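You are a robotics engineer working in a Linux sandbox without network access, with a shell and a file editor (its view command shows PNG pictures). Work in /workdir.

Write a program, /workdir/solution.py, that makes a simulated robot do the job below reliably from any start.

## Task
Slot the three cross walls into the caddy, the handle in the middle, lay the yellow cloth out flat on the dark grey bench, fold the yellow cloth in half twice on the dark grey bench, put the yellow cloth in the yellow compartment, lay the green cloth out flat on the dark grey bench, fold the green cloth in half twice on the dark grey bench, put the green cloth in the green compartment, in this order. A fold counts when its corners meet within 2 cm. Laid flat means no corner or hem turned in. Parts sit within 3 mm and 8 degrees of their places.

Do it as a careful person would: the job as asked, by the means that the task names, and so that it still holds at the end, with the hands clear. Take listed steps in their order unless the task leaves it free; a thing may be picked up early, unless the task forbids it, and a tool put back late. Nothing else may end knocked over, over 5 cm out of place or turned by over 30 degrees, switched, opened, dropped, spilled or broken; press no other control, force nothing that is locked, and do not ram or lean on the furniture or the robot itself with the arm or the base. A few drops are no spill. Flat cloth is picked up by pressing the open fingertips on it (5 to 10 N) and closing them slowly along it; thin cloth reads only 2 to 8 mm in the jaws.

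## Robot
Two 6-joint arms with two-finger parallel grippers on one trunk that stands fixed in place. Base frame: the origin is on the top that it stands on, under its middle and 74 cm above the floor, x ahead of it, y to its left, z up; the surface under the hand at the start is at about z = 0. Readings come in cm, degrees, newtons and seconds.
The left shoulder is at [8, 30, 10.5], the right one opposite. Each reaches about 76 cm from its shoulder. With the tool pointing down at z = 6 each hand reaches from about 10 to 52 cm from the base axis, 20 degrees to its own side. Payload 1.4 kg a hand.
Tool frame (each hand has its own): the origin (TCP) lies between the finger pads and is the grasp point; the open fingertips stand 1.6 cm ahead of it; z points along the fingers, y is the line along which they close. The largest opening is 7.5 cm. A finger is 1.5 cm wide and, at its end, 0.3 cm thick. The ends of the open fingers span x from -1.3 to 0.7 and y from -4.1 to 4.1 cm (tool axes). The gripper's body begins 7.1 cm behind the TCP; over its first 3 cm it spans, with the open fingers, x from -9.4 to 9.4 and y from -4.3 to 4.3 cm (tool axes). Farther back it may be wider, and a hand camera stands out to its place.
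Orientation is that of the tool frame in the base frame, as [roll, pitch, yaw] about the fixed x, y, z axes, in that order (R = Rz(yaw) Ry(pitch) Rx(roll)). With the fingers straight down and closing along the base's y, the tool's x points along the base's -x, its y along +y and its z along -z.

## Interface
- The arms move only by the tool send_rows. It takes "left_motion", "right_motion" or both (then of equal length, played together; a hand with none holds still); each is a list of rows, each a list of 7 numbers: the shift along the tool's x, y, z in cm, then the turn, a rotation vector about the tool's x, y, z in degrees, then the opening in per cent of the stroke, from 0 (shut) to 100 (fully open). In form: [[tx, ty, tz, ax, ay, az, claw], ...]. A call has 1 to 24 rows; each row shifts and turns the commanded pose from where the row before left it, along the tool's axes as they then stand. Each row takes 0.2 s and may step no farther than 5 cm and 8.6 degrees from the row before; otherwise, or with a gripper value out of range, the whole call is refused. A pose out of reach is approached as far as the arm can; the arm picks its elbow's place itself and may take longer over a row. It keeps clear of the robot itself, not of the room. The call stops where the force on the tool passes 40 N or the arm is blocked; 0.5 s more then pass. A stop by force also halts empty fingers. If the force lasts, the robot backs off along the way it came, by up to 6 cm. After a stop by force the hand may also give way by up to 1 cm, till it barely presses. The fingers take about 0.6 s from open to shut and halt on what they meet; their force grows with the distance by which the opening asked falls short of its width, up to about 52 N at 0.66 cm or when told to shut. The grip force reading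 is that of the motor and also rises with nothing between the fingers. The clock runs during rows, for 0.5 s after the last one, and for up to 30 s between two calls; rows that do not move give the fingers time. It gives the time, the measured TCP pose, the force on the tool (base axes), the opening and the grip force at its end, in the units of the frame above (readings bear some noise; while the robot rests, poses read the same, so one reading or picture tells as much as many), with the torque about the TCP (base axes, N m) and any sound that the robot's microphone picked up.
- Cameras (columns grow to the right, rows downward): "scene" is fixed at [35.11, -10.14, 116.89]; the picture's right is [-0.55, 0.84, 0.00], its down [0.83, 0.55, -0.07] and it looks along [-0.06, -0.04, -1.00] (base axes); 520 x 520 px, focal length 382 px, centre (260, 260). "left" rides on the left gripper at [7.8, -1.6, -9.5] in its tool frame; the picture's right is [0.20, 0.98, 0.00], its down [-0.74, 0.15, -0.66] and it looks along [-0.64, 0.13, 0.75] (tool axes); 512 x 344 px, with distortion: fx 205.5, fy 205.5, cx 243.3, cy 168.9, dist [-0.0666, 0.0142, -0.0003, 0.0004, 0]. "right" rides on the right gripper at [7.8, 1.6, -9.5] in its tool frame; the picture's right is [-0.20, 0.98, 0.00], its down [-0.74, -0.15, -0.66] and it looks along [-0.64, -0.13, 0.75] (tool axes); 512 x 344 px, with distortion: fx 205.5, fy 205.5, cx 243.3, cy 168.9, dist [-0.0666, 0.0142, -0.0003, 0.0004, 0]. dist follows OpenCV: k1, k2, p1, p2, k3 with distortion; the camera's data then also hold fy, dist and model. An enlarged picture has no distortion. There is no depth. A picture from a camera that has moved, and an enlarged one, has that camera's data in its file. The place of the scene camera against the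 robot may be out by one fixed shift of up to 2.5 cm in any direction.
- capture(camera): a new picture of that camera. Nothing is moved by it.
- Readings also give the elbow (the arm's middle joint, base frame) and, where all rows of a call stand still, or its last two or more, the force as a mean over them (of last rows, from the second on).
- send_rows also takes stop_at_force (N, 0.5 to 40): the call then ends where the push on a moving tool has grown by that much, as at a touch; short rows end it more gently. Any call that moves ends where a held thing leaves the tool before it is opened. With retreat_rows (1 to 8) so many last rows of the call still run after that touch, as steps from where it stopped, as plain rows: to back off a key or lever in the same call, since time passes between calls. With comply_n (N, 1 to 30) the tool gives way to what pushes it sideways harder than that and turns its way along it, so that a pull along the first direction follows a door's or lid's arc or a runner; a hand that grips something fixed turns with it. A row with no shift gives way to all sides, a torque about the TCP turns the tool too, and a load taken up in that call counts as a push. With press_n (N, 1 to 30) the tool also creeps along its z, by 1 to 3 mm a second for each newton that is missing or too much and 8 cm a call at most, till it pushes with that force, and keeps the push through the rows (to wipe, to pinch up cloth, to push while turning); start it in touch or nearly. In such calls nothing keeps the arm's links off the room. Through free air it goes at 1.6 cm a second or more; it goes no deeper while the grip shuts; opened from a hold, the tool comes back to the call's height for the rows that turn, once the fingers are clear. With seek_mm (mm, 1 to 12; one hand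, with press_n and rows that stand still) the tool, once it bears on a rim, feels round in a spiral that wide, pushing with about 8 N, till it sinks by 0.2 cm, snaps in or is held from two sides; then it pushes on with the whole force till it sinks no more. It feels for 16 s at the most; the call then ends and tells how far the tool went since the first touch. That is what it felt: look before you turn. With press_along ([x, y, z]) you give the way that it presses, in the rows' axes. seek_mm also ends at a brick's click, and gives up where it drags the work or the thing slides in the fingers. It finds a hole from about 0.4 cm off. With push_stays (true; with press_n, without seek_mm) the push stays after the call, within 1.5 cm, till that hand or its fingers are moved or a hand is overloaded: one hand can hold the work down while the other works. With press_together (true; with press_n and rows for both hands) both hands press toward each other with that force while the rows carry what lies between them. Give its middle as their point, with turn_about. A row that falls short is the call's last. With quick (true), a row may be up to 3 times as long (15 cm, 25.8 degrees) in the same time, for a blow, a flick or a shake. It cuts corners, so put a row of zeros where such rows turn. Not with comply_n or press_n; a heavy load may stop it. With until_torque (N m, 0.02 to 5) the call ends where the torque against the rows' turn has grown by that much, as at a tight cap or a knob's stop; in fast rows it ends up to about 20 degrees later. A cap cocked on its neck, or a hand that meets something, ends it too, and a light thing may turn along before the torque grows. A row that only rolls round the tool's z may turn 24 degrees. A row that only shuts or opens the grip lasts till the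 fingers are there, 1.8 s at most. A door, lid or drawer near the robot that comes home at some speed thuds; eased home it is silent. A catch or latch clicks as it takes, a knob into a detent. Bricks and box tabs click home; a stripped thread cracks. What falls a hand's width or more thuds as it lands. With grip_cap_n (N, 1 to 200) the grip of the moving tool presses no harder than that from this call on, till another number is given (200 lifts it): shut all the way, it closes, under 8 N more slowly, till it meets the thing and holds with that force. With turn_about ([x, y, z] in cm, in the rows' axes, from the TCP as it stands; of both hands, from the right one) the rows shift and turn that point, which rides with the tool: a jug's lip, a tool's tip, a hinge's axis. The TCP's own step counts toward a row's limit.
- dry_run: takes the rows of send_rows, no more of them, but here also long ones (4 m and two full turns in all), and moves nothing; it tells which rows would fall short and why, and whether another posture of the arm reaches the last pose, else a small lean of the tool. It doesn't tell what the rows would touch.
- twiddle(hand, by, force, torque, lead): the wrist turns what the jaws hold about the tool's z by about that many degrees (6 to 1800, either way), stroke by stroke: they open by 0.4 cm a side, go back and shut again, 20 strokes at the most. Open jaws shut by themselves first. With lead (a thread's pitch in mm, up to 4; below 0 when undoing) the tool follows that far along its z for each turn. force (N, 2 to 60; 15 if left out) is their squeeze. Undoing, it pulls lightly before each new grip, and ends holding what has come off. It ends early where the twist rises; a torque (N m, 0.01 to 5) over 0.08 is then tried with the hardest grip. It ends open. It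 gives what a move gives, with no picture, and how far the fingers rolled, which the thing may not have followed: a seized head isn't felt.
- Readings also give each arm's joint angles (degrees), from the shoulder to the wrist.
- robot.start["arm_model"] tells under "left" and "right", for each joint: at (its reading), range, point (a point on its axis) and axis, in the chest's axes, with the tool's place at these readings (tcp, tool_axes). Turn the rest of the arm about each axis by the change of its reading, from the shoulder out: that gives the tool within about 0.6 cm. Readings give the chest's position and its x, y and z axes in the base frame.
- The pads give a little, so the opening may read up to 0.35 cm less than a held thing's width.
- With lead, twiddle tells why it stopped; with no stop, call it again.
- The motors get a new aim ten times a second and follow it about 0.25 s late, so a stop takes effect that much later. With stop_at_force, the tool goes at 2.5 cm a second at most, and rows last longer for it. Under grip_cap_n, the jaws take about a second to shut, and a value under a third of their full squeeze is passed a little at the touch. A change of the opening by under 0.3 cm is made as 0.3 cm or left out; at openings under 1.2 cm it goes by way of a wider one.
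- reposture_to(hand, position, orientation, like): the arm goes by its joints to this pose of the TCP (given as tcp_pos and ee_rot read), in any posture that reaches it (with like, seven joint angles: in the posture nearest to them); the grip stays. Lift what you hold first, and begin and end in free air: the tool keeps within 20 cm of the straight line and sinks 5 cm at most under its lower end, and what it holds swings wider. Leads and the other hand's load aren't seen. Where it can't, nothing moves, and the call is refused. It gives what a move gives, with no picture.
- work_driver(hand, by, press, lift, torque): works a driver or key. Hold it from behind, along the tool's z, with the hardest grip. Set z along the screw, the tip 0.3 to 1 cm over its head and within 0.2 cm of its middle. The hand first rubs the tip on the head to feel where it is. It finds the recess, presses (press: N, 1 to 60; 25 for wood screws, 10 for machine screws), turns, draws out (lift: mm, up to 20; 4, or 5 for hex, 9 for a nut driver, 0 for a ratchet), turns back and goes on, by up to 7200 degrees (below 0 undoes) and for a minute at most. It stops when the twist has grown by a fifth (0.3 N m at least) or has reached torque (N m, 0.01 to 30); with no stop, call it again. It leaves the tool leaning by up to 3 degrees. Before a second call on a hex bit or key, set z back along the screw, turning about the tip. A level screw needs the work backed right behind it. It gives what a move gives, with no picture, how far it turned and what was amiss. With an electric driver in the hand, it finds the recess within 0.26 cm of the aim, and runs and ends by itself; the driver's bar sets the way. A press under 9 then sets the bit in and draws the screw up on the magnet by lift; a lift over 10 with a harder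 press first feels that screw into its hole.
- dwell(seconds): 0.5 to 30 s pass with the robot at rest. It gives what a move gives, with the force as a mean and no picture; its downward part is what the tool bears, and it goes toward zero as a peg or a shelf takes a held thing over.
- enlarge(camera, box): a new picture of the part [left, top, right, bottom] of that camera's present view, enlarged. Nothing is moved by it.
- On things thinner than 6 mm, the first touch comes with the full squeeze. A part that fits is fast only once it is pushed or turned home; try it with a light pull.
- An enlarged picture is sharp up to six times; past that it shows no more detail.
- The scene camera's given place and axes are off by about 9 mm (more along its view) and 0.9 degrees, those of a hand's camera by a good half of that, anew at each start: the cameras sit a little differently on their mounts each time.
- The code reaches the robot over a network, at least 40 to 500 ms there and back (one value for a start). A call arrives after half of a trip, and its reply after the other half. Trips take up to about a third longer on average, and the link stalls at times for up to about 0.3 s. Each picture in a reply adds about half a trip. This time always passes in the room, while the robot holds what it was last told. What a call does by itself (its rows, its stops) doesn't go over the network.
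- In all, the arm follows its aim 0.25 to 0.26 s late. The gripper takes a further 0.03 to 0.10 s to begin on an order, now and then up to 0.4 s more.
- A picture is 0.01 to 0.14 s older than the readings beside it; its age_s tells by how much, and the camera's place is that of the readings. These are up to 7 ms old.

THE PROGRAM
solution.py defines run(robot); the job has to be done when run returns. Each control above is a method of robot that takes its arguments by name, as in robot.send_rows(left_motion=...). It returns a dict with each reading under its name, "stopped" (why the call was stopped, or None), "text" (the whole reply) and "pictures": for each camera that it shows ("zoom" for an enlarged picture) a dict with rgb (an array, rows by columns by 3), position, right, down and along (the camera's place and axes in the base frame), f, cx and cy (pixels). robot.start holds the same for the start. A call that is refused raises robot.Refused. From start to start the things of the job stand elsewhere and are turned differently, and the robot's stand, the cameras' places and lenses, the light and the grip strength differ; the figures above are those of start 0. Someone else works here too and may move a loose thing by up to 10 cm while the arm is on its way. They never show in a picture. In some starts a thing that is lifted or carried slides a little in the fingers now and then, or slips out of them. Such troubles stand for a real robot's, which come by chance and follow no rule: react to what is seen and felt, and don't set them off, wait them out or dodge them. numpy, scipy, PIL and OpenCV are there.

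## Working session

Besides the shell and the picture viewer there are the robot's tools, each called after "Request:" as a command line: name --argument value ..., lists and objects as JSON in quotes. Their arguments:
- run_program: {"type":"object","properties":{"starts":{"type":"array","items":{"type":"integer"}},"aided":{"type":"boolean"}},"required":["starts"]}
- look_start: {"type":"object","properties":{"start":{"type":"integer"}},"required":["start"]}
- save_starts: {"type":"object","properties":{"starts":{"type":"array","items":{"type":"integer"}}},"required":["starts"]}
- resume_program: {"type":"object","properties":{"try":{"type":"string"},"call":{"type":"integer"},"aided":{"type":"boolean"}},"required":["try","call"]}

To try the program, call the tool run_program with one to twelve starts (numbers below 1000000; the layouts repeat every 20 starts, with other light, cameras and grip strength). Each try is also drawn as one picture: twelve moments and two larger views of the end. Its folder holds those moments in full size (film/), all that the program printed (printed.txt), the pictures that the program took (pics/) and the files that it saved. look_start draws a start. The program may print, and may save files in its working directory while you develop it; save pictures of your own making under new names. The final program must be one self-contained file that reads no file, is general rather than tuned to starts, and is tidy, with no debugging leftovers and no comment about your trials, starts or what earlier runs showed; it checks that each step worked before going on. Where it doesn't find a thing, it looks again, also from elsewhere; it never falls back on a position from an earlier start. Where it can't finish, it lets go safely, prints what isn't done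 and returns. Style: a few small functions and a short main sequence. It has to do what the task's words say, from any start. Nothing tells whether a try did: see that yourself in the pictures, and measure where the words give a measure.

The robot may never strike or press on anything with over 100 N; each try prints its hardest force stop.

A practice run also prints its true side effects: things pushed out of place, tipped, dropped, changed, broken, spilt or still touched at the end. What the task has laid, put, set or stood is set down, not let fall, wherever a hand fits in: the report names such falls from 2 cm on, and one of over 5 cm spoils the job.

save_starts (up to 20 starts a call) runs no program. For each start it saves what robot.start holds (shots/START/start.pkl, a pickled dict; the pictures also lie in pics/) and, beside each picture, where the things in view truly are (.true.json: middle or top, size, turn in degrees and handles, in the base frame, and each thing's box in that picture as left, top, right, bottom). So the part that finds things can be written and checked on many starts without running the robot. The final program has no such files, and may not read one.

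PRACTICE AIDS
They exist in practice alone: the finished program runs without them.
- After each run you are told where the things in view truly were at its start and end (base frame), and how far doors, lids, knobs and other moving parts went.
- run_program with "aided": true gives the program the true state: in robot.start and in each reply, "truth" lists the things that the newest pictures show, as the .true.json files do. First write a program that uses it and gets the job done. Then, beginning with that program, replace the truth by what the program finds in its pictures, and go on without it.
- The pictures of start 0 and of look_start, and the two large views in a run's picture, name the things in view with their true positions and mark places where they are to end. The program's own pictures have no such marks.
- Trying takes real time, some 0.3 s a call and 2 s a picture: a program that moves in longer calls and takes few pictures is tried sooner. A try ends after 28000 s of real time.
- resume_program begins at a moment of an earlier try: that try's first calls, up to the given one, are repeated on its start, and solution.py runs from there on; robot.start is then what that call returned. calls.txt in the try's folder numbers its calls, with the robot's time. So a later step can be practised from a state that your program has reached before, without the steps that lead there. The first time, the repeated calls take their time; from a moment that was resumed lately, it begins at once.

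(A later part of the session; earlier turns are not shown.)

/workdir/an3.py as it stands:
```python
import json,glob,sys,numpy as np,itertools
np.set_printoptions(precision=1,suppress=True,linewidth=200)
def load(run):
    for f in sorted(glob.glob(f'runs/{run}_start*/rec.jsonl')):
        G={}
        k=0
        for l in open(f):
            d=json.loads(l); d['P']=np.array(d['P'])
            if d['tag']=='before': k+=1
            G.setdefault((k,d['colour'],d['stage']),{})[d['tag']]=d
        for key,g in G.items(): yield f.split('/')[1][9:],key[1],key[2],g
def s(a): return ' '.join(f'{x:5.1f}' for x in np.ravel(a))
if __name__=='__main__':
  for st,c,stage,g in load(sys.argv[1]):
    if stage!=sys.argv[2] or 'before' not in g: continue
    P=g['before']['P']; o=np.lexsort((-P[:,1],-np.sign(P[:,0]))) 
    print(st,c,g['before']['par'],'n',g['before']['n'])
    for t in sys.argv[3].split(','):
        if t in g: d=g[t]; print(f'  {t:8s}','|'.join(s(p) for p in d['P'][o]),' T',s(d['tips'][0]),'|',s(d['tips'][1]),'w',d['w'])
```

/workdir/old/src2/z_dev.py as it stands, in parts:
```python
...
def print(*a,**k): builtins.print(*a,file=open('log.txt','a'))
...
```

```bash
cd /workdir && for s in 20 21 22 24 25 27 28 29 30 31 34 35; do echo -n "$s: "; sed '/## rest/q' runs/058_start$s/log.txt | awk '/^== slot/{n=0; printf " | "} /shares/{n++; if(n<=2){ sub(/.*moved/,""); printf "%s", $0}}' | tr -s ' '; echo; done
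```

```text
20:  | [ 0.01 -0. 0.08] [ 0. 0.22 -0.03] [-0.78 0. 0.17] [0. 0.09 0.02] | [ 0. -0. -0.06] [0. 1.12 0.01] [-0.51 -0.01 -0.03] [ 0. 0.25 -0.02] | [-0.63 -0.01 -0.51] [-0. 0.94 0.08] [0.02 0. 0.66] [ 0. 0.1 -0.04]
21:  | [ 0.23 -0. -0.3 ] [ 0. 0.14 -0.01] [-0.58 0. 0.57] [-0. -0.11 -0.03] | [ 0.08 -0. -0.19] [0. 0.67 0.02] [ 0.01 -0. -0.04] [ 0. 0.28 -0.01] | [-0.27 -0. -0.61] [-0. 0.38 -0. ] [-0.23 -0. 0.69] [-0. 0.04 0.04]
22:  | [-0.23 -0. -0.14] [-0. 0.36 -0. ] [-0.22 0. 0.38] [ 0. 0.53 -0.08] | [-0.15 0.01 0.1 ] [ 0. 0.31 -0.07] [ 0.26 0. -0.03] [ 0. -0.19 -0.05] | [-0.58 0. -0.7 ] [ 0. 1.07 -0.04] [0.24 0.01 0.61] [-0. -0.16 -0.08]
24:  | [-0.54 -0. -0.07] [0. 0.89 0. ] [-0. -0. 0.28] [-0. 0.19 -0.03] | [-0.86 -0. -0.12] [ 0. 0.6 -0.02] [ 0.24 -0. 0.25] [-0. -0.37 -0.03] | [-0.38 0. 0.06] [-0. 0.77 -0.03] [-0.13 0. 0.43] [-0. -0.04 0.01]
25:  | [-0.46 -0. 0.14] [-0. 0.36 0.08] [0.03 0.01 0.21] [-0. -0.01 -0.08] | [-1.03 0.01 -0.42] [ 0. 1.03 -0.05] [ 0.49 -0. 0.48] [ 0. -0.55 -0.06] | [-0.37 -0.01 -0.56] [-0. 0.06 0.08] [-0.15 0. 0.24] [-0. 0.53 0. ]
27:  | [-0.83 -0. -0.32] [-0. 1.31 0.06] [-0. -0. 0.4] [-0. 0.06 -0.03] | [-0.92 -0.01 -0.07] [-0. 1.18 0.09] [ 0.28 -0. -0.01] [0. 0.71 0. ] | [-0.33 -0. -0.58] [-0. 0.88 0.03] [-0.11 -0. 0.67] [-0. -0.03 0.12]
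28:  | [-0.84 0. -0.21] [ 0. 1.68 -0.06] [-0.04 -0. 0.3 ] [-0. -0.4 -0.02] | [-0.96 0.01 -0.16] [ 0. 1.52 -0.11] [-0.22 0. 0.02] [ 0. 1.62 -0.06] | [-0.52 0.01 -0.43] [ 0. 1.41 -0.07] [0.04 0. 0.56] [-0. -0.17 0.04]
29:  | [-0.16 -0. -0.19] [-0. 0.33 0. ] [-0.11 0. 0.39] [-0. 0.28 -0.03] | [-0.36 -0. -0.5 ] [0. 0.78 0.03] [ 0.17 -0.01 0.38] [ 0. -0.06 0.04] | [-0.01 0. -0.68] [ 0. 0.67 -0.02] [-0.23 0.01 0.74] [ 0. 0.09 -0.06]
30:  | [-0.99 0. -0.27] [ 0. 1.88 -0.03] [0.05 0. 0.38] [-0. -0.6 -0.06] | [-1.64 0. -0.23] [ 0. 1.52 -0.06] [ 0.27 -0. 0.1 ] [ 0. -0.14 -0. ]
31:  | [-0.13 -0. -0.08] [-0. 0.93 -0.03] [-0.82 0.01 0.09] [ 0. -0.07 0.02]
34:  | [-0.63 -0.01 -1.29] [ 0. -1.64 0.12] [0.37 0.01 0.92] [-0. 0.1 -0.06] | [-0.73 -0. -0.65] [0. 2.07 0.01] [-0.05 -0.01 0.64] [0. 1.44 0.03] | [-0.43 -0. -0.74] [-0. 0.51 0.04] [0.13 0. 0.88] [-0. 0.23 -0.01]
35:  | [-0.57 -0. 0.09] [ 0. 1.01 -0.03] [-0.19 0. 0.25] [-0. -0.37 -0.02] | [-1.52 -0.01 1.19] [0. 0.5 0.03] [-2.24 -0.01 -0.42] [-0. 6.55 0.08]
```

View /workdir/runs/058_start21/film.png

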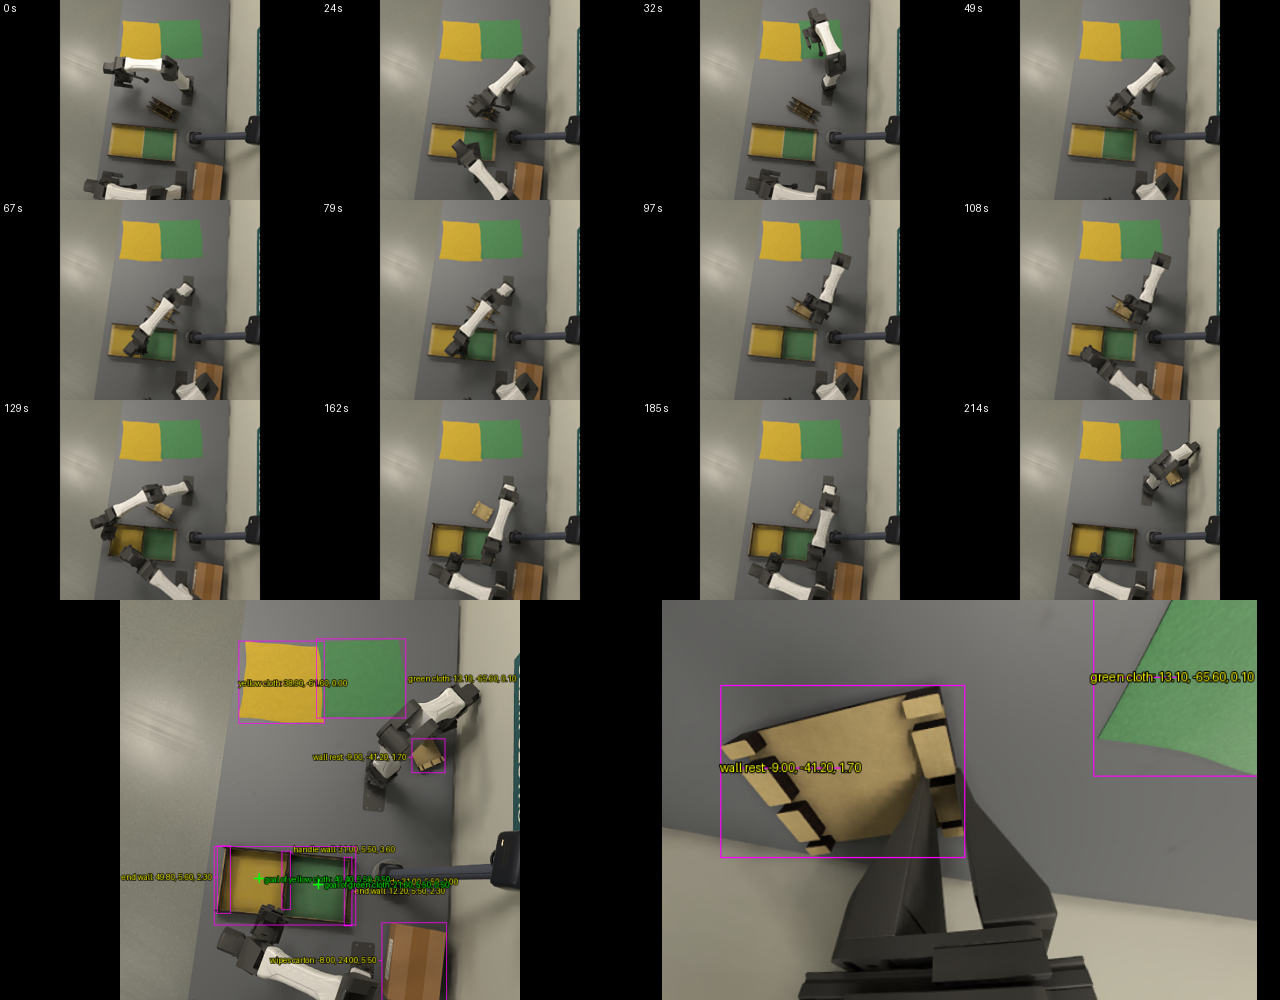

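```bash
cd /workdir && cat an5.py an6.py; python3 an5.py 058; python3 an6.py 058; grep -h TROUBLE runs/058_start*/log.txt
```

```text
from an3 import *
for stage in ('once','twice'):
  print(stage,'st col low tilt flat shift depth spread inset | w | moved corner rel. tips at down: opened, swept, done(dx,dz) | err(x,y) vs static')
  for st,c,sg,g in load(sys.argv[1]):
    if sg!=stage or 'pinched' not in g: continue
    P=g['before']['P']; far=[i for i in np.argsort(-P[:,0])[:2]]; near=[i for i in np.argsort(-P[:,0])[2:]]
    key=(lambda i:-P[i,1]) if stage=='once' else (lambda i:0)
    far.sort(key=key); near.sort(key=key)
    par=g['before']['par']; line=f"{st:>2s} {c[0]} "+' '.join(f'{v:g}' for v in par.values())
    line=line.ljust(30)+f"w{g['pinched']['w'][0]:.2f} {g['pinched']['w'][1]:.2f}"
    if stage=='twice':
        line+=f" F1 {np.linalg.norm(P[far[0]]-P[far[1]]):.1f} {np.linalg.norm(P[near[0]]-P[near[1]]):.1f}"
    if 'done' in g:
        line+=f" >{g['down']['w'][1]:.2f}"
        for k,i in enumerate(far):
            T=g['down']['tips'][k if stage=='once' else 1]
            line+=' |'+','.join(f"{g[t]['P'][i,0]-T[0]:5.1f}{g[t]['P'][i,2]:4.1f}" for t in ('opened','swept','done'))
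            Q=g['done']['P']; e=Q[i]-(Q[near[k]] if stage=='once' else Q[near].mean(0)); line+=f" e{e[0]:5.1f}{e[1]:5.1f}"
        if stage=='twice': line+=f" max {max(np.linalg.norm(a-b) for a in Q for b in Q):.1f}"
    print(line)
from an3 import *
for st,c,sg,g in load(sys.argv[1]):
    if sg!='in' or 'done' not in g: continue
    line=f'{st:>2s}{c[0]} w{g["pinched"]["w"][1]:.2f} '
    for t in g:
        P=g[t]['P']; line+=f" | {t[:3]} {(P[0,0]+P[3,0]-P[1,0]-P[2,0])/2:4.1f} {P[3,0]-P[0,0]:4.1f} {P[2,0]-P[1,0]:4.1f} tip{g[t]['tips'][1][0]-P[:,0].mean():5.1f}"
    print(line)
once st col low tilt flat shift depth spread inset | w | moved corner rel. tips at down: opened, swept, done(dx,dz) | err(x,y) vs static
20g w0.19  | bef  0.7  1.3 -0.5 tip 11.4 | pin  0.7  1.1 -0.5 tip 11.7 | lai  1.4  2.2 -0.2 tip 12.4 | don  1.3  2.2 -0.2 tip-50.0
22y w0.48  | bef  1.7  2.7 -0.6 tip 11.1 | pin  2.0  3.4 -0.6 tip 10.9 | lai  2.0  3.7 -1.5 tip 10.0 | don  2.0  3.6 -1.5 tip-52.2
22g w0.26  | bef  0.8  2.7 -0.5 tip 11.3 | pin  1.5  2.7 -0.4 tip 10.5 | lai  1.2  1.8  0.1 tip  9.9 | don  1.0  1.5  0.1 tip-52.6
24y w0.59  | bef  1.6  2.9 -0.6 tip 11.6 | pin  2.2  3.9 -0.6 tip 11.0 | lai  2.3  3.9 -1.0 tip  9.6 | don  2.3  4.0 -1.0 tip-52.8
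24g w0.43  | bef -0.5  2.8 -0.8 tip 11.7 | pin -0.6  2.6 -0.8 tip 10.6 | lai  0.1  2.5  0.0 tip 10.5 | don  0.1  2.6  0.0 tip-51.8
25y w0.28  | bef  0.2  0.1 -0.1 tip 12.0 | pin  0.6  1.0 -0.1 tip 10.8 | lai  0.8  0.8  0.1 tip 11.4 | don  0.7  0.6  0.1 tip-51.7
25g w0.36  | bef  3.6  1.0 -0.3 tip 11.4 | pin  3.9  1.1 -0.3 tip 10.1 | lai  6.0  1.2 -0.1 tip 10.3 | don  5.6  1.2 -0.2 tip-51.9
27y w0.21  | bef  0.6  2.0  0.0 tip 11.6 | pin  1.3  3.2  0.0 tip 11.7 | lai  1.7  3.4  0.4 tip 12.3 | don  1.7  3.4  0.4 tip-50.3
27g w0.34  | bef  0.7  1.0 -0.0 tip 11.7 | pin  0.8  1.3  0.0 tip 10.3 | lai  1.4  1.6 -0.6 tip 12.2 | don  1.0  1.4 -0.4 tip-50.1
28y w0.96  | bef  0.7  1.4 -0.3 tip 12.3 | pin  1.1  1.4 -0.4 tip 11.2 | lai  2.6  2.2 -0.4 tip 11.0 | don  2.5  2.1 -0.4 tip-51.7
28g w1.14  | bef  1.9  2.7 -0.3 tip 11.0 | pin  2.1  2.7 -0.3 tip 10.5 | lai  4.2  2.8 -0.3 tip 10.7 | don  4.2  2.8 -0.3 tip-52.0
TROUBLE stopped in row 3 (right hand): the arm was blocked; the commanded pose is now the measured oneTraceback (most recent call last):
  File "/workdir/an5.py", line 9, in <module>
    par=g['before']['par']; line=f"{st:>2s} {c[0]} "+' '.join(f'{v:g}' for v in par.values())
                                                     ~~~~~~~~^^^^^^^^^^^^^^^^^^^^^^^^^^^^^^^^
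  File "/workdir/an5.py", line 9, in <genexpr>
    par=g['before']['par']; line=f"{st:>2s} {c[0]} "+' '.join(f'{v:g}' for v in par.values())
                                                                ^^^^^
TypeError: unsupported format string passed to list.__format__
```

```bash
cd /workdir && sed -i "s/' '.join(f'{v:g}' for v in par.values())/' '.join(f'{par[k]:g}' for k in ('hands','inset') if k in par)/; s/line.ljust(30)/line.ljust(12)/" an5.py && python3 an5.py 058; cat an3.py; grep -B12 TROUBLE runs/058_start20/log.txt | cut -c1-220
```

```text
once st col low tilt flat shift depth spread inset | w | moved corner rel. tips at down: opened, swept, done(dx,dz) | err(x,y) vs static
20 g 2.5    w0.23 0.19 >0.19 | -2.4 1.8, -3.1 1.5, -3.6 0.4 e  0.1 -0.8 | -1.8 2.1, -3.1 1.0, -3.2 0.7 e  0.0  0.1
22 y 2.5    w0.19 0.22 >0.22 | -2.2 1.7, -2.5 1.5, -2.7 1.5 e  0.8 -0.8 | -1.9 2.1, -3.2 1.0, -3.3 0.9 e -0.2  0.1
22 g 2.5    w0.29 0.22 >0.22 | -1.0 2.5, -2.0 1.9, -2.1 1.9 e  2.6 -1.1 | -2.1 1.9, -3.1 0.6, -3.2 0.5 e -0.6  0.2
24 y 2.5    w0.20 0.20 >0.20 | -2.4 1.8, -3.0 1.4, -3.4 0.8 e  0.3 -0.7 | -2.5 1.9, -3.3 1.0, -3.5 0.8 e  0.0  0.0
24 g 2.5    w0.20 0.20 >0.20 | -2.0 2.7, -2.8 1.8, -3.4 1.5 e  1.8 -1.0 | -2.3 2.4, -3.6 0.5, -3.7 0.5 e -0.9  0.1
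25 y 2.5    w0.17 0.17 >0.17 | -2.5 1.7, -3.1 1.3, -3.4 0.8 e  0.3 -0.6 | -1.8 2.4, -3.5 1.0, -3.7 0.8 e -0.2  0.3
25 g 2.5    w0.17 0.22 >0.22 | -2.8 2.1, -3.2 1.6, -3.4 1.5 e  1.1 -0.4 | -1.9 2.2, -3.5 0.9, -3.7 0.7 e -0.4  0.4
27 y 2.5    w0.22 0.22 >0.22 | -2.0 1.7, -2.2 1.6, -2.8 1.0 e  0.7 -0.8 | -2.4 1.9, -3.4 1.1, -3.5 0.8 e  0.1  0.2
27 g 2.5    w0.18 0.19 >0.19 | -2.2 1.7, -2.7 1.3, -3.0 0.8 e  0.4 -0.3 | -1.5 2.1, -3.5 1.0, -3.7 0.6 e -0.5  0.3
28 y 2.5    w0.18 0.19 >0.19 | -2.6 1.7, -3.1 1.4, -3.6 0.9 e  0.4 -0.6 | -1.7 2.5, -3.2 1.2, -3.4 0.8 e -0.2  0.0
28 g 2.5    w0.22 0.19 >0.18 | -2.6 1.7, -2.8 1.5, -3.5 0.5 e  0.3 -0.5 | -1.5 2.5, -3.4 0.8, -3.5 0.5 e -0.2  0.3
twice st col low tilt flat shift depth spread inset | w | moved corner rel. tips at down: opened, swept, done(dx,dz) | err(x,y) vs static
20 g 1 2.3  w2.95 0.34 F1 0.6 1.2 >0.34 | -0.5 1.5, -2.7 1.0, -2.9 1.1 e  1.2  0.4 | -0.8 1.5, -4.0 0.4, -4.0 0.3 e  0.1  0.2 max 1.9
22 y 1 3.6  w3.01 0.26 F1 0.6 1.6 >0.26 |  1.0 2.2, -2.9 0.8, -2.4 2.1 e  2.8  0.3 | -2.2 3.1, -4.7 1.3, -4.8 1.3 e  0.4  0.6 max 3.7
22 g 2 2.6  w0.19 0.35 F1 0.8 3.0 >0.35 | -0.8 2.1, -1.6 2.1, -1.7 1.9 e  1.6  2.1 | -2.5 2.2, -3.6 1.7, -3.9 1.0 e -0.5  0.6 max 3.4
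24 y 1 2.3  w3.00 0.31 F1 0.5 1.0 >0.31 | -3.0 1.9, -3.4 1.8, -4.1 1.4 e  0.3  0.4 | -1.2 1.7, -1.4 1.5, -1.4 1.5 e  3.0  0.1 max 3.6
24 g 1 2.3  w2.96 0.35 F1 0.9 2.0 >0.31 | -2.0 2.1, -3.3 1.0, -3.4 1.0 e  0.4  1.3 | -0.5 3.2, -5.2 1.5, -5.3 1.5 e -1.5  0.3 max 2.3
25 y 1 3.6  w3.02 0.31 F1 0.7 0.8 >0.31 | -2.4 2.3, -3.3 1.0, -3.4 0.8 e  0.1 -0.1 | -2.5 2.0, -3.4 0.6, -3.4 0.6 e  0.1 -0.4 max 0.7
25 g 1 7    w2.97 0.28 F1 0.9 1.8 >0.28 | -1.3 3.8, -2.9 0.6, -3.0 0.5 e  3.8 -0.0 | -3.5 1.6, -3.8 0.7, -3.9 0.5 e  2.9 -0.5 max 4.0
27 y 2 2.6  w0.26 0.45 F1 0.5 1.4 >0.45 |  0.5 2.5, -2.6 1.8, -2.6 1.9 e  0.0  3.5 | -0.4 3.6, -4.5 1.6, -4.6 1.4 e -2.0  2.1 max 4.6
27 g 1 2.3  w2.96 0.34 F1 0.9 0.7 >0.34 | -1.4 2.6, -2.8 1.7, -2.9 1.4 e  1.1 -0.5 | -1.8 2.5, -3.8 0.7, -3.9 0.6 e  0.2 -0.9 max 1.7
28 y 1 7    w2.96 0.26 F1 0.6 1.1 >0.24 |  2.6 3.2, -4.2 0.4, -4.3 0.4 e  1.4  1.0 | -3.8 3.4, -5.6 0.3, -5.6 0.2 e  0.1  1.1 max 1.9
28 g 2 2.6  w0.22 0.30 F1 0.5 0.8 >0.30 | -1.0 2.6, -1.0 2.6, -1.0 2.6 e  2.4  3.6 | -1.6 1.8, -2.7 1.7, -3.1 1.2 e  0.3  1.8 max 5.2
import json,glob,sys,numpy as np,itertools
np.set_printoptions(precision=1,suppress=True,linewidth=200)
def load(run):
    for f in sorted(glob.glob(f'runs/{run}_start*/rec.jsonl')):
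        G={}
        k=0
        for l in open(f):
            d=json.loads(l); d['P']=np.array(d['P'])
            if d['tag']=='before': k+=1
            G.setdefault((k,d['colour'],d['stage']),{})[d['tag']]=d
        for key,g in G.items(): yield f.split('/')[1][9:],key[1],key[2],g
def s(a): return ' '.join(f'{x:5.1f}' for x in np.ravel(a))
if __name__=='__main__':
  for st,c,stage,g in load(sys.argv[1]):
    if stage!=sys.argv[2] or 'before' not in g: continue
    P=g['before']['P']; o=np.lexsort((-P[:,1],-np.sign(P[:,0]))) 
    print(st,c,g['before']['par'],'n',g['before']['n'])
    for t in sys.argv[3].split(','):
        if t in g: d=g[t]; print(f'  {t:8s}','|'.join(s(p) for p in d['P'][o]),' T',s(d['tips'][0]),'|',s(d['tips'][1]),'w',d['w'])
  sunk -0.04 0.16 [0.06 0.   0.06] true [0.   0.1  0.05] yaw 0 tilt 0 z [0.5, 4.0] caddy [30.9, 5.5] 90.0
  released [0.   0.1  0.05] yaw 0 tilt 0 z [0.5, 4.0] caddy [30.9, 5.5] 90.0
## rest call 114 t=182.3
== move rest [ 23.58 -14.     0.75] [ -0.    0.  -33.6] -> [ -7.6  -44.86   0.75] [-0.    0.   17.53]
   locate share 0.26 moved [0.11 0.62 0.16] [ 0.03 -0.02 -0.65]
  before grip r t=189.6 c=119 real=251 tip=[ 23.98 -13.11   0.88] d=[ 0.28  0.22 -0.02] dR=[ 0.7 -0.5 -0.3] F=[ 0.7 -0.8  0.9] w=3.62
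  gripped r t=191.2 c=120 real=253 tip=[ 23.93 -13.08   0.88] d=[ 0.23  0.24 -0.03] dR=[ 0.9 -0.4 -0.3] F=[ 1.  -0.1  2.4] w=1.51
   SHIFT wall rest [ 28.3 -14.6  75. ] [  -9.4  -40.2 -151. ] call 126
   locate share 0.20 moved [-0.42  0.98  0.1 ] [ 0.01  0.02 -0.18]
## yellow call 126 t=210.3
PAR flat {'low': 1.3, 'tilt': 18, 'flat': 1, 'shift': 1, 'depth': 4.2, 'spread': 0.6, 'inset': 2.5, 'beyond': (0.8, 0.1), 'aside': 0.2, 'sweep': 1.2}
   STOP 127 stopped in row 3 (right hand): the arm was blocked; the commanded pose is now the measured one
TROUBLE stopped in row 3 (right hand): the arm was blocked; the commanded pose is now the measured one
```

```bash
cd /workdir && cat pics.py; ls runs/058_start24 | tr '\n' ' ' | cut -c1-2500; python3 pics.py 058 twice done c 6 0.55
```

```text
# pics.py RUN stage tag offset(s) : montage of kept pictures at record n+offset
from an3 import *
import cv2,os
run,stage,tag=sys.argv[1:4]; pat=sys.argv[4]; cols=int(sys.argv[5]); sc=float(sys.argv[6]); only=sys.argv[7].split(',') if len(sys.argv)>7 else None
ims=[]
for st,c,sg,g in load(run):
    if sg!=stage or tag not in g or (only and st+c[0] not in only): continue
    for p in pat.split(','):
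        fs=[f for f in sorted(glob.glob(f'runs/{run}_start{st}/k*{p}.jpg')) if int(os.path.basename(f)[1:4])<=g[tag]['n']]
        im=cv2.resize(cv2.imread(fs[-1]),None,fx=sc,fy=sc,interpolation=cv2.INTER_AREA); cv2.putText(im,st+c[0],(3,14),0,.5,(255,0,255),1); ims.append(im)
h,w=max(i.shape[0] for i in ims),max(i.shape[1] for i in ims)
M=np.zeros(((len(ims)+cols-1)//cols*h,cols*w,3),np.uint8)
for k,i in enumerate(ims): M[k//cols*h:k//cols*h+i.shape[0],k%cols*w:k%cols*w+i.shape[1]]=i
cv2.imwrite('v/m.png',M)
calls.txt cp_green.pkl cp_greenflat.pkl cp_greenin.pkl cp_greenonce.pkl cp_greentwice.pkl cp_rest.pkl cp_wall-1.pkl cp_wall0.pkl cp_wall1.pkl cp_yellow.pkl cp_yellowflat.pkl cp_yellowin.pkl cp_yellowonce.pkl cp_yellowtwice.pkl film film.png k001_16.jpg k002_23.jpg k003_24.jpg k004_26.jpg k005_26.jpg k006_27.jpg k007_31.jpg k008_32.jpg k009_32.jpg k010_35.jpg k011_35.jpg k012_37.jpg k013_38.jpg k014_38.jpg k015_41.jpg k016_49.jpg k017_51.jpg k018_58.jpg k019_59.jpg k020_61.jpg k021_61.jpg k022_62.jpg k023_66.jpg k024_67.jpg k025_67.jpg k026_70.jpg k027_73.jpg k028_73.jpg k029_75.jpg k030_76.jpg k031_76.jpg k032_79.jpg k033_86.jpg k034_87.jpg k035_89.jpg k036_89.jpg k037_90.jpg k038_94.jpg k039_95.jpg k040_95.jpg k041_99.jpg k042_102.jpg k043_102.jpg k044_104.jpg k045_105.jpg k046_105.jpg k047_109.jpg k048_118.jpg k049_121c.jpg k050_130c.jpg k051_133s.jpg k052_134s.jpg k053_146pil.jpg k054_147pir.jpg k055_149s.jpg k056_150s.jpg k057_151mil.jpg k058_152mir.jpg k059_154s.jpg k060_155s.jpg k061_157dol.jpg k062_158dor.jpg k063_160opl.jpg k064_161opr.jpg k065_163swl.jpg k066_164swr.jpg k067_170irl.jpg k068_171irr.jpg k069_174c.jpg k070_192c.jpg k071_196s.jpg k072_210pir.jpg k073_212s.jpg k074_213mir.jpg k075_215s.jpg k076_217dor.jpg k077_219opr.jpg k078_221swr.jpg k079_227irr.jpg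 k080_231c.jpg k081_245c.jpg k082_259pir.jpg k083_262lar.jpg k084_267e.jpg k085_269c.jpg k086_277c.jpg k087_286c.jpg k088_289s.jpg k089_290s.jpg k090_304pil.jpg k091_305pir.jpg k092_307s.jpg k093_308s.jpg k094_309mil.jpg k095_310mir.jpg k096_312s.jpg k097_313s.jpg k098_315dol.jpg k099_316dor.jpg k100_318opl.jpg k101_319opr.jpg k102_321swl.jpg k103_322swr.jpg k104_328irl.jpg k105_329irr.jpg k106_332c.jpg k107_345c.jpg k108_349s.jpg k109_360pir.jpg k110_362s.jpg k111_363mir.jpg k112_365s.jpg k113_367dor.jpg k114_369opr.jpg k115_371swr.jpg k116_377irr.jpg k117_381c.jpg k118_398c.jpg k119_414pir.jpg k120_417lar.jpg k121_422e.jpg log.txt pics printed.txt rec.jsonl solution.py 
```

View /workdir/v/m.png

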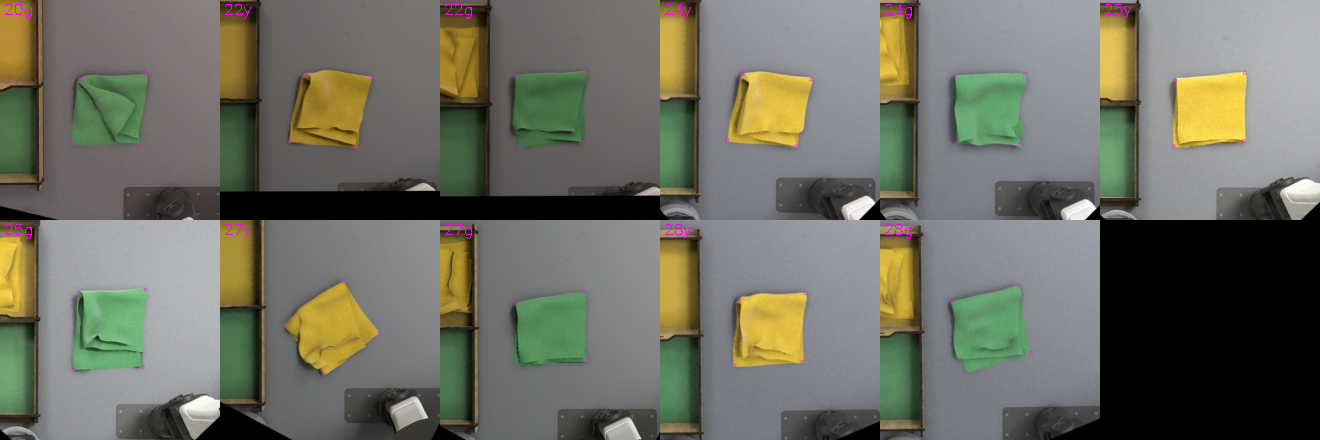

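```bash
cd /workdir && cp v/m.png v/m1.png && python3 pics.py 058 twice ironed pir,mir,dor,opr,irr 5 0.6 22y,24y,24g,25y,25g,27g && cp v/m.png v/m2.png && cp v/m1.png v/m.png
```

```text
(no output)
```

View /workdir/v/m2.png

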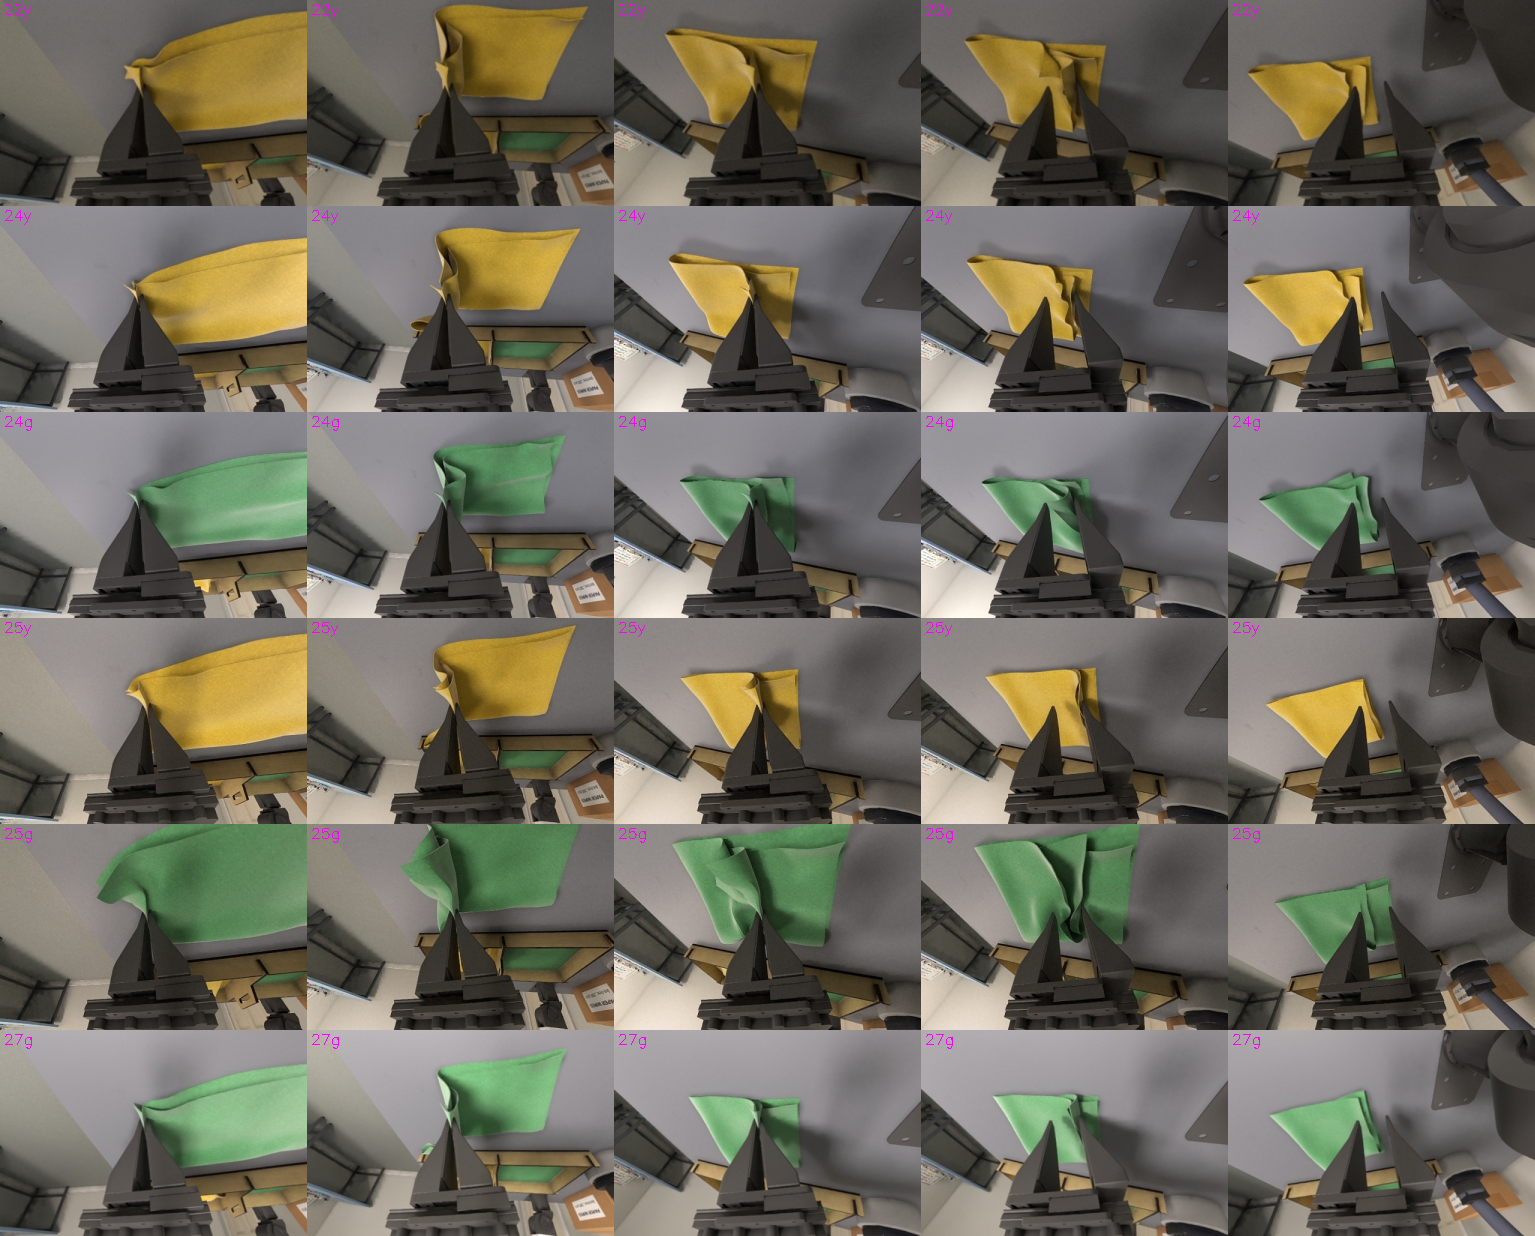

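```bash
cd /workdir && grep -n "depth" e1[0-9].py e2[0-5].py | cut -c1-260; for r in $(ls -d runs/0[3-5]*_start* | cut -c6-8 | sort -u); do echo -n "$r:$(ls -d runs/${r}_* | wc -l) "; done
```

```text
e13.py:4:        for y,ins,depth in ((0,1.8,1.),(8,1.8,1.8),(-8,1.5,.6),(0,-11,1.)):
e13.py:6:            press({arm:(pt,R)},PINCH,depth)
e13.py:10:            arm.opening=0; log(arm,f'pinched {y} {ins} {depth}')
e25.py:14:                DEV['par']=dict(low=pick(1.,1.5),tilt=pick(0,18),flat=pick(0,1),shift=pick(0,1),depth=4.2 if stage=='once' else pick(4.2,4.8),spread=.6,inset=2.5 if stage=='once' else pick(5.5,7)); note('PAR',stage,DEV['par'])
030:1 031:1 032:1 033:1 034:1 035:1 036:8 037:8 038:1 039:8 040:1 041:1 042:1 043:1 044:1 045:1 046:1 047:1 048:8 049:8 050:1 051:10 052:1 053:1 054:1 055:1 056:1 057:12 058:12 
```

```bash
cd /workdir && cat > /tmp/q.py <<'E'
import json,glob,collections
C=collections.Counter()
for f in sorted(glob.glob('runs/*/rec.jsonl')):
    for l in open(f):
        d=json.loads(l)
        if d['tag']=='pinched': C[f[5:8],d['stage'],(d['par'] or {}).get('depth')]+=1
print(C)
E
python3 /tmp/q.py; cat e20.py | head -40
```

```text
Counter({('051', 'once', None): 17, ('057', 'once', 4.2): 17, ('051', 'twice', None): 14, ('051', 'in', None): 13, ('057', 'twice', 4.2): 13, ('049', 'once', None): 11, ('057', 'in', 4.8): 11, ('058', 'once', 4.2): 11, ('058', 'twice', 4.2): 11, ('049', 'twice', None): 10, ('058', 'in', 3.2): 9, ('049', 'in', None): 7, ('057', 'in', 4.2): 6, ('057', 'twice', 4.8): 4, ('058', 'in', 2.2): 2, ('048', 'once', None): 1, ('048', 'twice', None): 1, ('052', 'once', None): 1, ('055', 'once', None): 1})
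def run(robot):
    cell=DEV['cell']=Cell(Spy(robot))
    rng=np.random.default_rng(int(robot.start['pictures']['scene']['rgb'].astype(int).sum()))
    pick=lambda *v: v[rng.integers(len(v))]
    try:
        survey(cell); cell.find_rest()
        for index in (0,1,-1): mark(cell,f'wall{index}'); slot_wall(cell,index)
        cell.home=cell.rest.pose; mark(cell,'rest')
        move_rest(cell,A(-10.5,-39,0))
        for colour in ('yellow','green'):
            DEV['colour']=colour; mark(cell,colour); p=None
            for stage,f in (('flat',lay_flat),('once',fold_once),('twice',fold_twice),('in',put_in)):
                DEV['par']=dict(low=pick(.8,.8,1.8),tilt=pick(0,-12),back=pick(1,1,0),grip=pick(.6,2.5),inset=pick(1.5,2.5) if stage=='once' else pick(2.4,5,7)); note('PAR',stage,DEV['par'])
                DEV['stage']=stage; p=f(cell,colour,*([p] if p else [])); mark(cell,colour+stage,p=p)
        move_rest(cell,at(cell.home[0]),[bearing(cell.home[1][:,0])]); cell.stand_aside()
    except Exception: note(traceback.format_exc())
```

```bash
cd /workdir && for r in 040 041 042 043 044 045 046 047 050 052 053 054 055 056; do d=$(ls -d runs/${r}_*); echo "$d $(sed -n '/^def run(robot)/,$p' $d/solution.py | wc -l) $(grep -c . $d/log.txt) $(grep -ho 'def [a-z_]*ridge[a-z_]*\|def zlay\|def z_[a-z]*' $d/solution.py | tr '\n' ' ')"; done; cat e23.py e24.py | cut -c1-240
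```

```text
runs/040_start9 6 27 def ridge 
runs/041_start9 7 22 def ridge 
runs/042_start9 7 12 def ridge 
runs/043_start9 7 17 def ridge 
runs/044_start9 8 30 def ridge 
runs/045_start9 8 41 def ridge 
runs/046_start9 16 11 def ridge 
runs/047_start9 15 8 def ridge 
runs/050_start1 27 13 
runs/052_start5 7 30 
runs/053_start4 7 66 
runs/054_start5 7 31 
runs/055_start5 4 41 
runs/056_start5 4 12 
def zoom(arm,tag):
    p=arm.pose[0]; keep_image(look(arm,np.array([p+A(x,y,z) for x in (-6,6) for y in (-3,3) for z in (-1,3)])).rgb,tag+arm.name[0])
def f1(cell,colour,patch):
    arms,way,opening=cell.arms,-patch.axes[:,0],DEPTH+1.1
    inward={a:-a.side*patch.axes[:,1] for a in arms}; near=dict(zip(arms,patch.corners[[1,2]])); far=dict(zip(arms,patch.corners[[0,3]]))
    lean = least_lean(cell.left, [(patch.corners[0] + patch.axes @ [-1.5, -1.3, 2], patch.angle - 90)])+2
    axes={a:tool(patch.angle-90,l) for a,l in zip(arms,(lean,5))}; last={a:tool(patch.angle-90,l) for a,l in zip(arms,(10,5))}
    def hem(arm,corner,o): return sight_hem(cell,look(arm),colour,corner,o,inward[arm],2.5)
    drive({a:a.route(*a.reaching(far[a]-2.5*inward[a]+8*UP,a.attitude(far[a],axes[a])),10,opening) for a in arms})
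    drive({a:[a.reaching(far[a]+1.2*inward[a]+5.5*UP,a.attitude(far[a],axes[a]))] for a in arms})
    starts={a:hem(a,far[a],-way) for a in arms}
    F=DEV['F']=(patch.origin,patch.angle); tr('before',F)
    held=pinch({a:(starts[a]+(DEPTH+.4-opening/2)*way+.15*UP,axes[a]) for a in arms},way,opening)
    def see(tag):
        for a in arms: zoom(a,tag)
        tr(tag,F); note('      tips',*[(a.pose[0]-patch.origin)@patch.axes for a in arms])
    see('pinched')
    ends={a:(near[a]+2.5*inward[a]-5*way+.8*UP,last[a]) for a in arms}
    haul({a:[arc(held[a],ends[a],p) for p in (.14,.28,.4,.5,.6,.74)] for a in arms},step=1.2)
    E={a:hem(a,near[a]-way,way)-4.4*way for a in arms}
    haul({a:[arc(held[a],(E[a]+.8*UP,last[a]),p) for p in (.87,1)] for a in arms},step=1); see('down')
    drive({a:[(E[a]+1*UP,None,3)] for a in arms},grip=.8); see('opened')
    for x,z in ((1.5,1.1),(3,1.),(4.5,.7),(6,.5)):
        drive({a:[(E[a]+x*way+z*UP,)] for a in arms},step=.6); see(f'x{x:.0f}')
    drive({a:[(a.aim[0]+4*UP,)] for a in arms},step=1); see('lifted')
    p=see_cloth(cell,colour,patch.origin); tr('done',F); return p
def run(robot):
    cell,ex,run_,name=resume(robot,['051']); colour=DEV['colour']; DEV['stage']='once'
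    try: f1(cell,colour,ex['p'])
    except Exception: note(traceback.format_exc())
def zoom(arm,tag):
    p=arm.pose[0]; keep_image(look(arm,np.array([p+A(x,y,z) for x in (-6,6) for y in (-3,3) for z in (-4,3)])).rgb,tag+arm.name[0])
def rims(cell,colour,patch):
    arms,way=cell.arms,-patch.axes[:,0]; F=DEV['F']=(patch.origin,patch.angle)
    inward={a:-a.side*patch.axes[:,1] for a in arms}; near=dict(zip(arms,patch.corners[[1,2]]))
    last={a:tool(patch.angle-90,l) for a,l in zip(arms,(10,5))}
    def see(tag):
        for a in arms: zoom(a,tag)
        tr(tag,F); note('      tips',*[(a.pose[0]-patch.origin)@patch.axes for a in arms])
    drive({a:a.route(near[a]+2.5*inward[a]-2*way+4*UP,last[a],8,0) for a in arms}); see('before')
    def go(*stops,**how): drive({a:[(near[a]+i*inward[a]+x*way+z*UP,) for x,i,z in stops] for a in arms},**how)
    go((-2.5,2,2),(-1,2,.8),(-.8,2,.2),step=.5); bear(arms,15); see('hard'); bear(arms,0); go((-.8,2,4),step=1); see('up')
    go((-2.5,3,2),(-1.2,3,.8),(-1,3,.2),step=.5); bear(arms,4); go((-1,1.5,.2),step=.4); see('mid'); go((-1,-.5,.2),step=.4); bear(arms,0); go((-1,-.5,4),step=1); see('stretched')
    see_cloth(cell,colour,patch.origin)
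def run(robot):
    cell,ex,run_,name=resume(robot,['051']); colour=DEV['colour']; DEV['stage']='once'
    try: rims(cell,colour,ex['p'])
    except Exception: note(traceback.format_exc())
```

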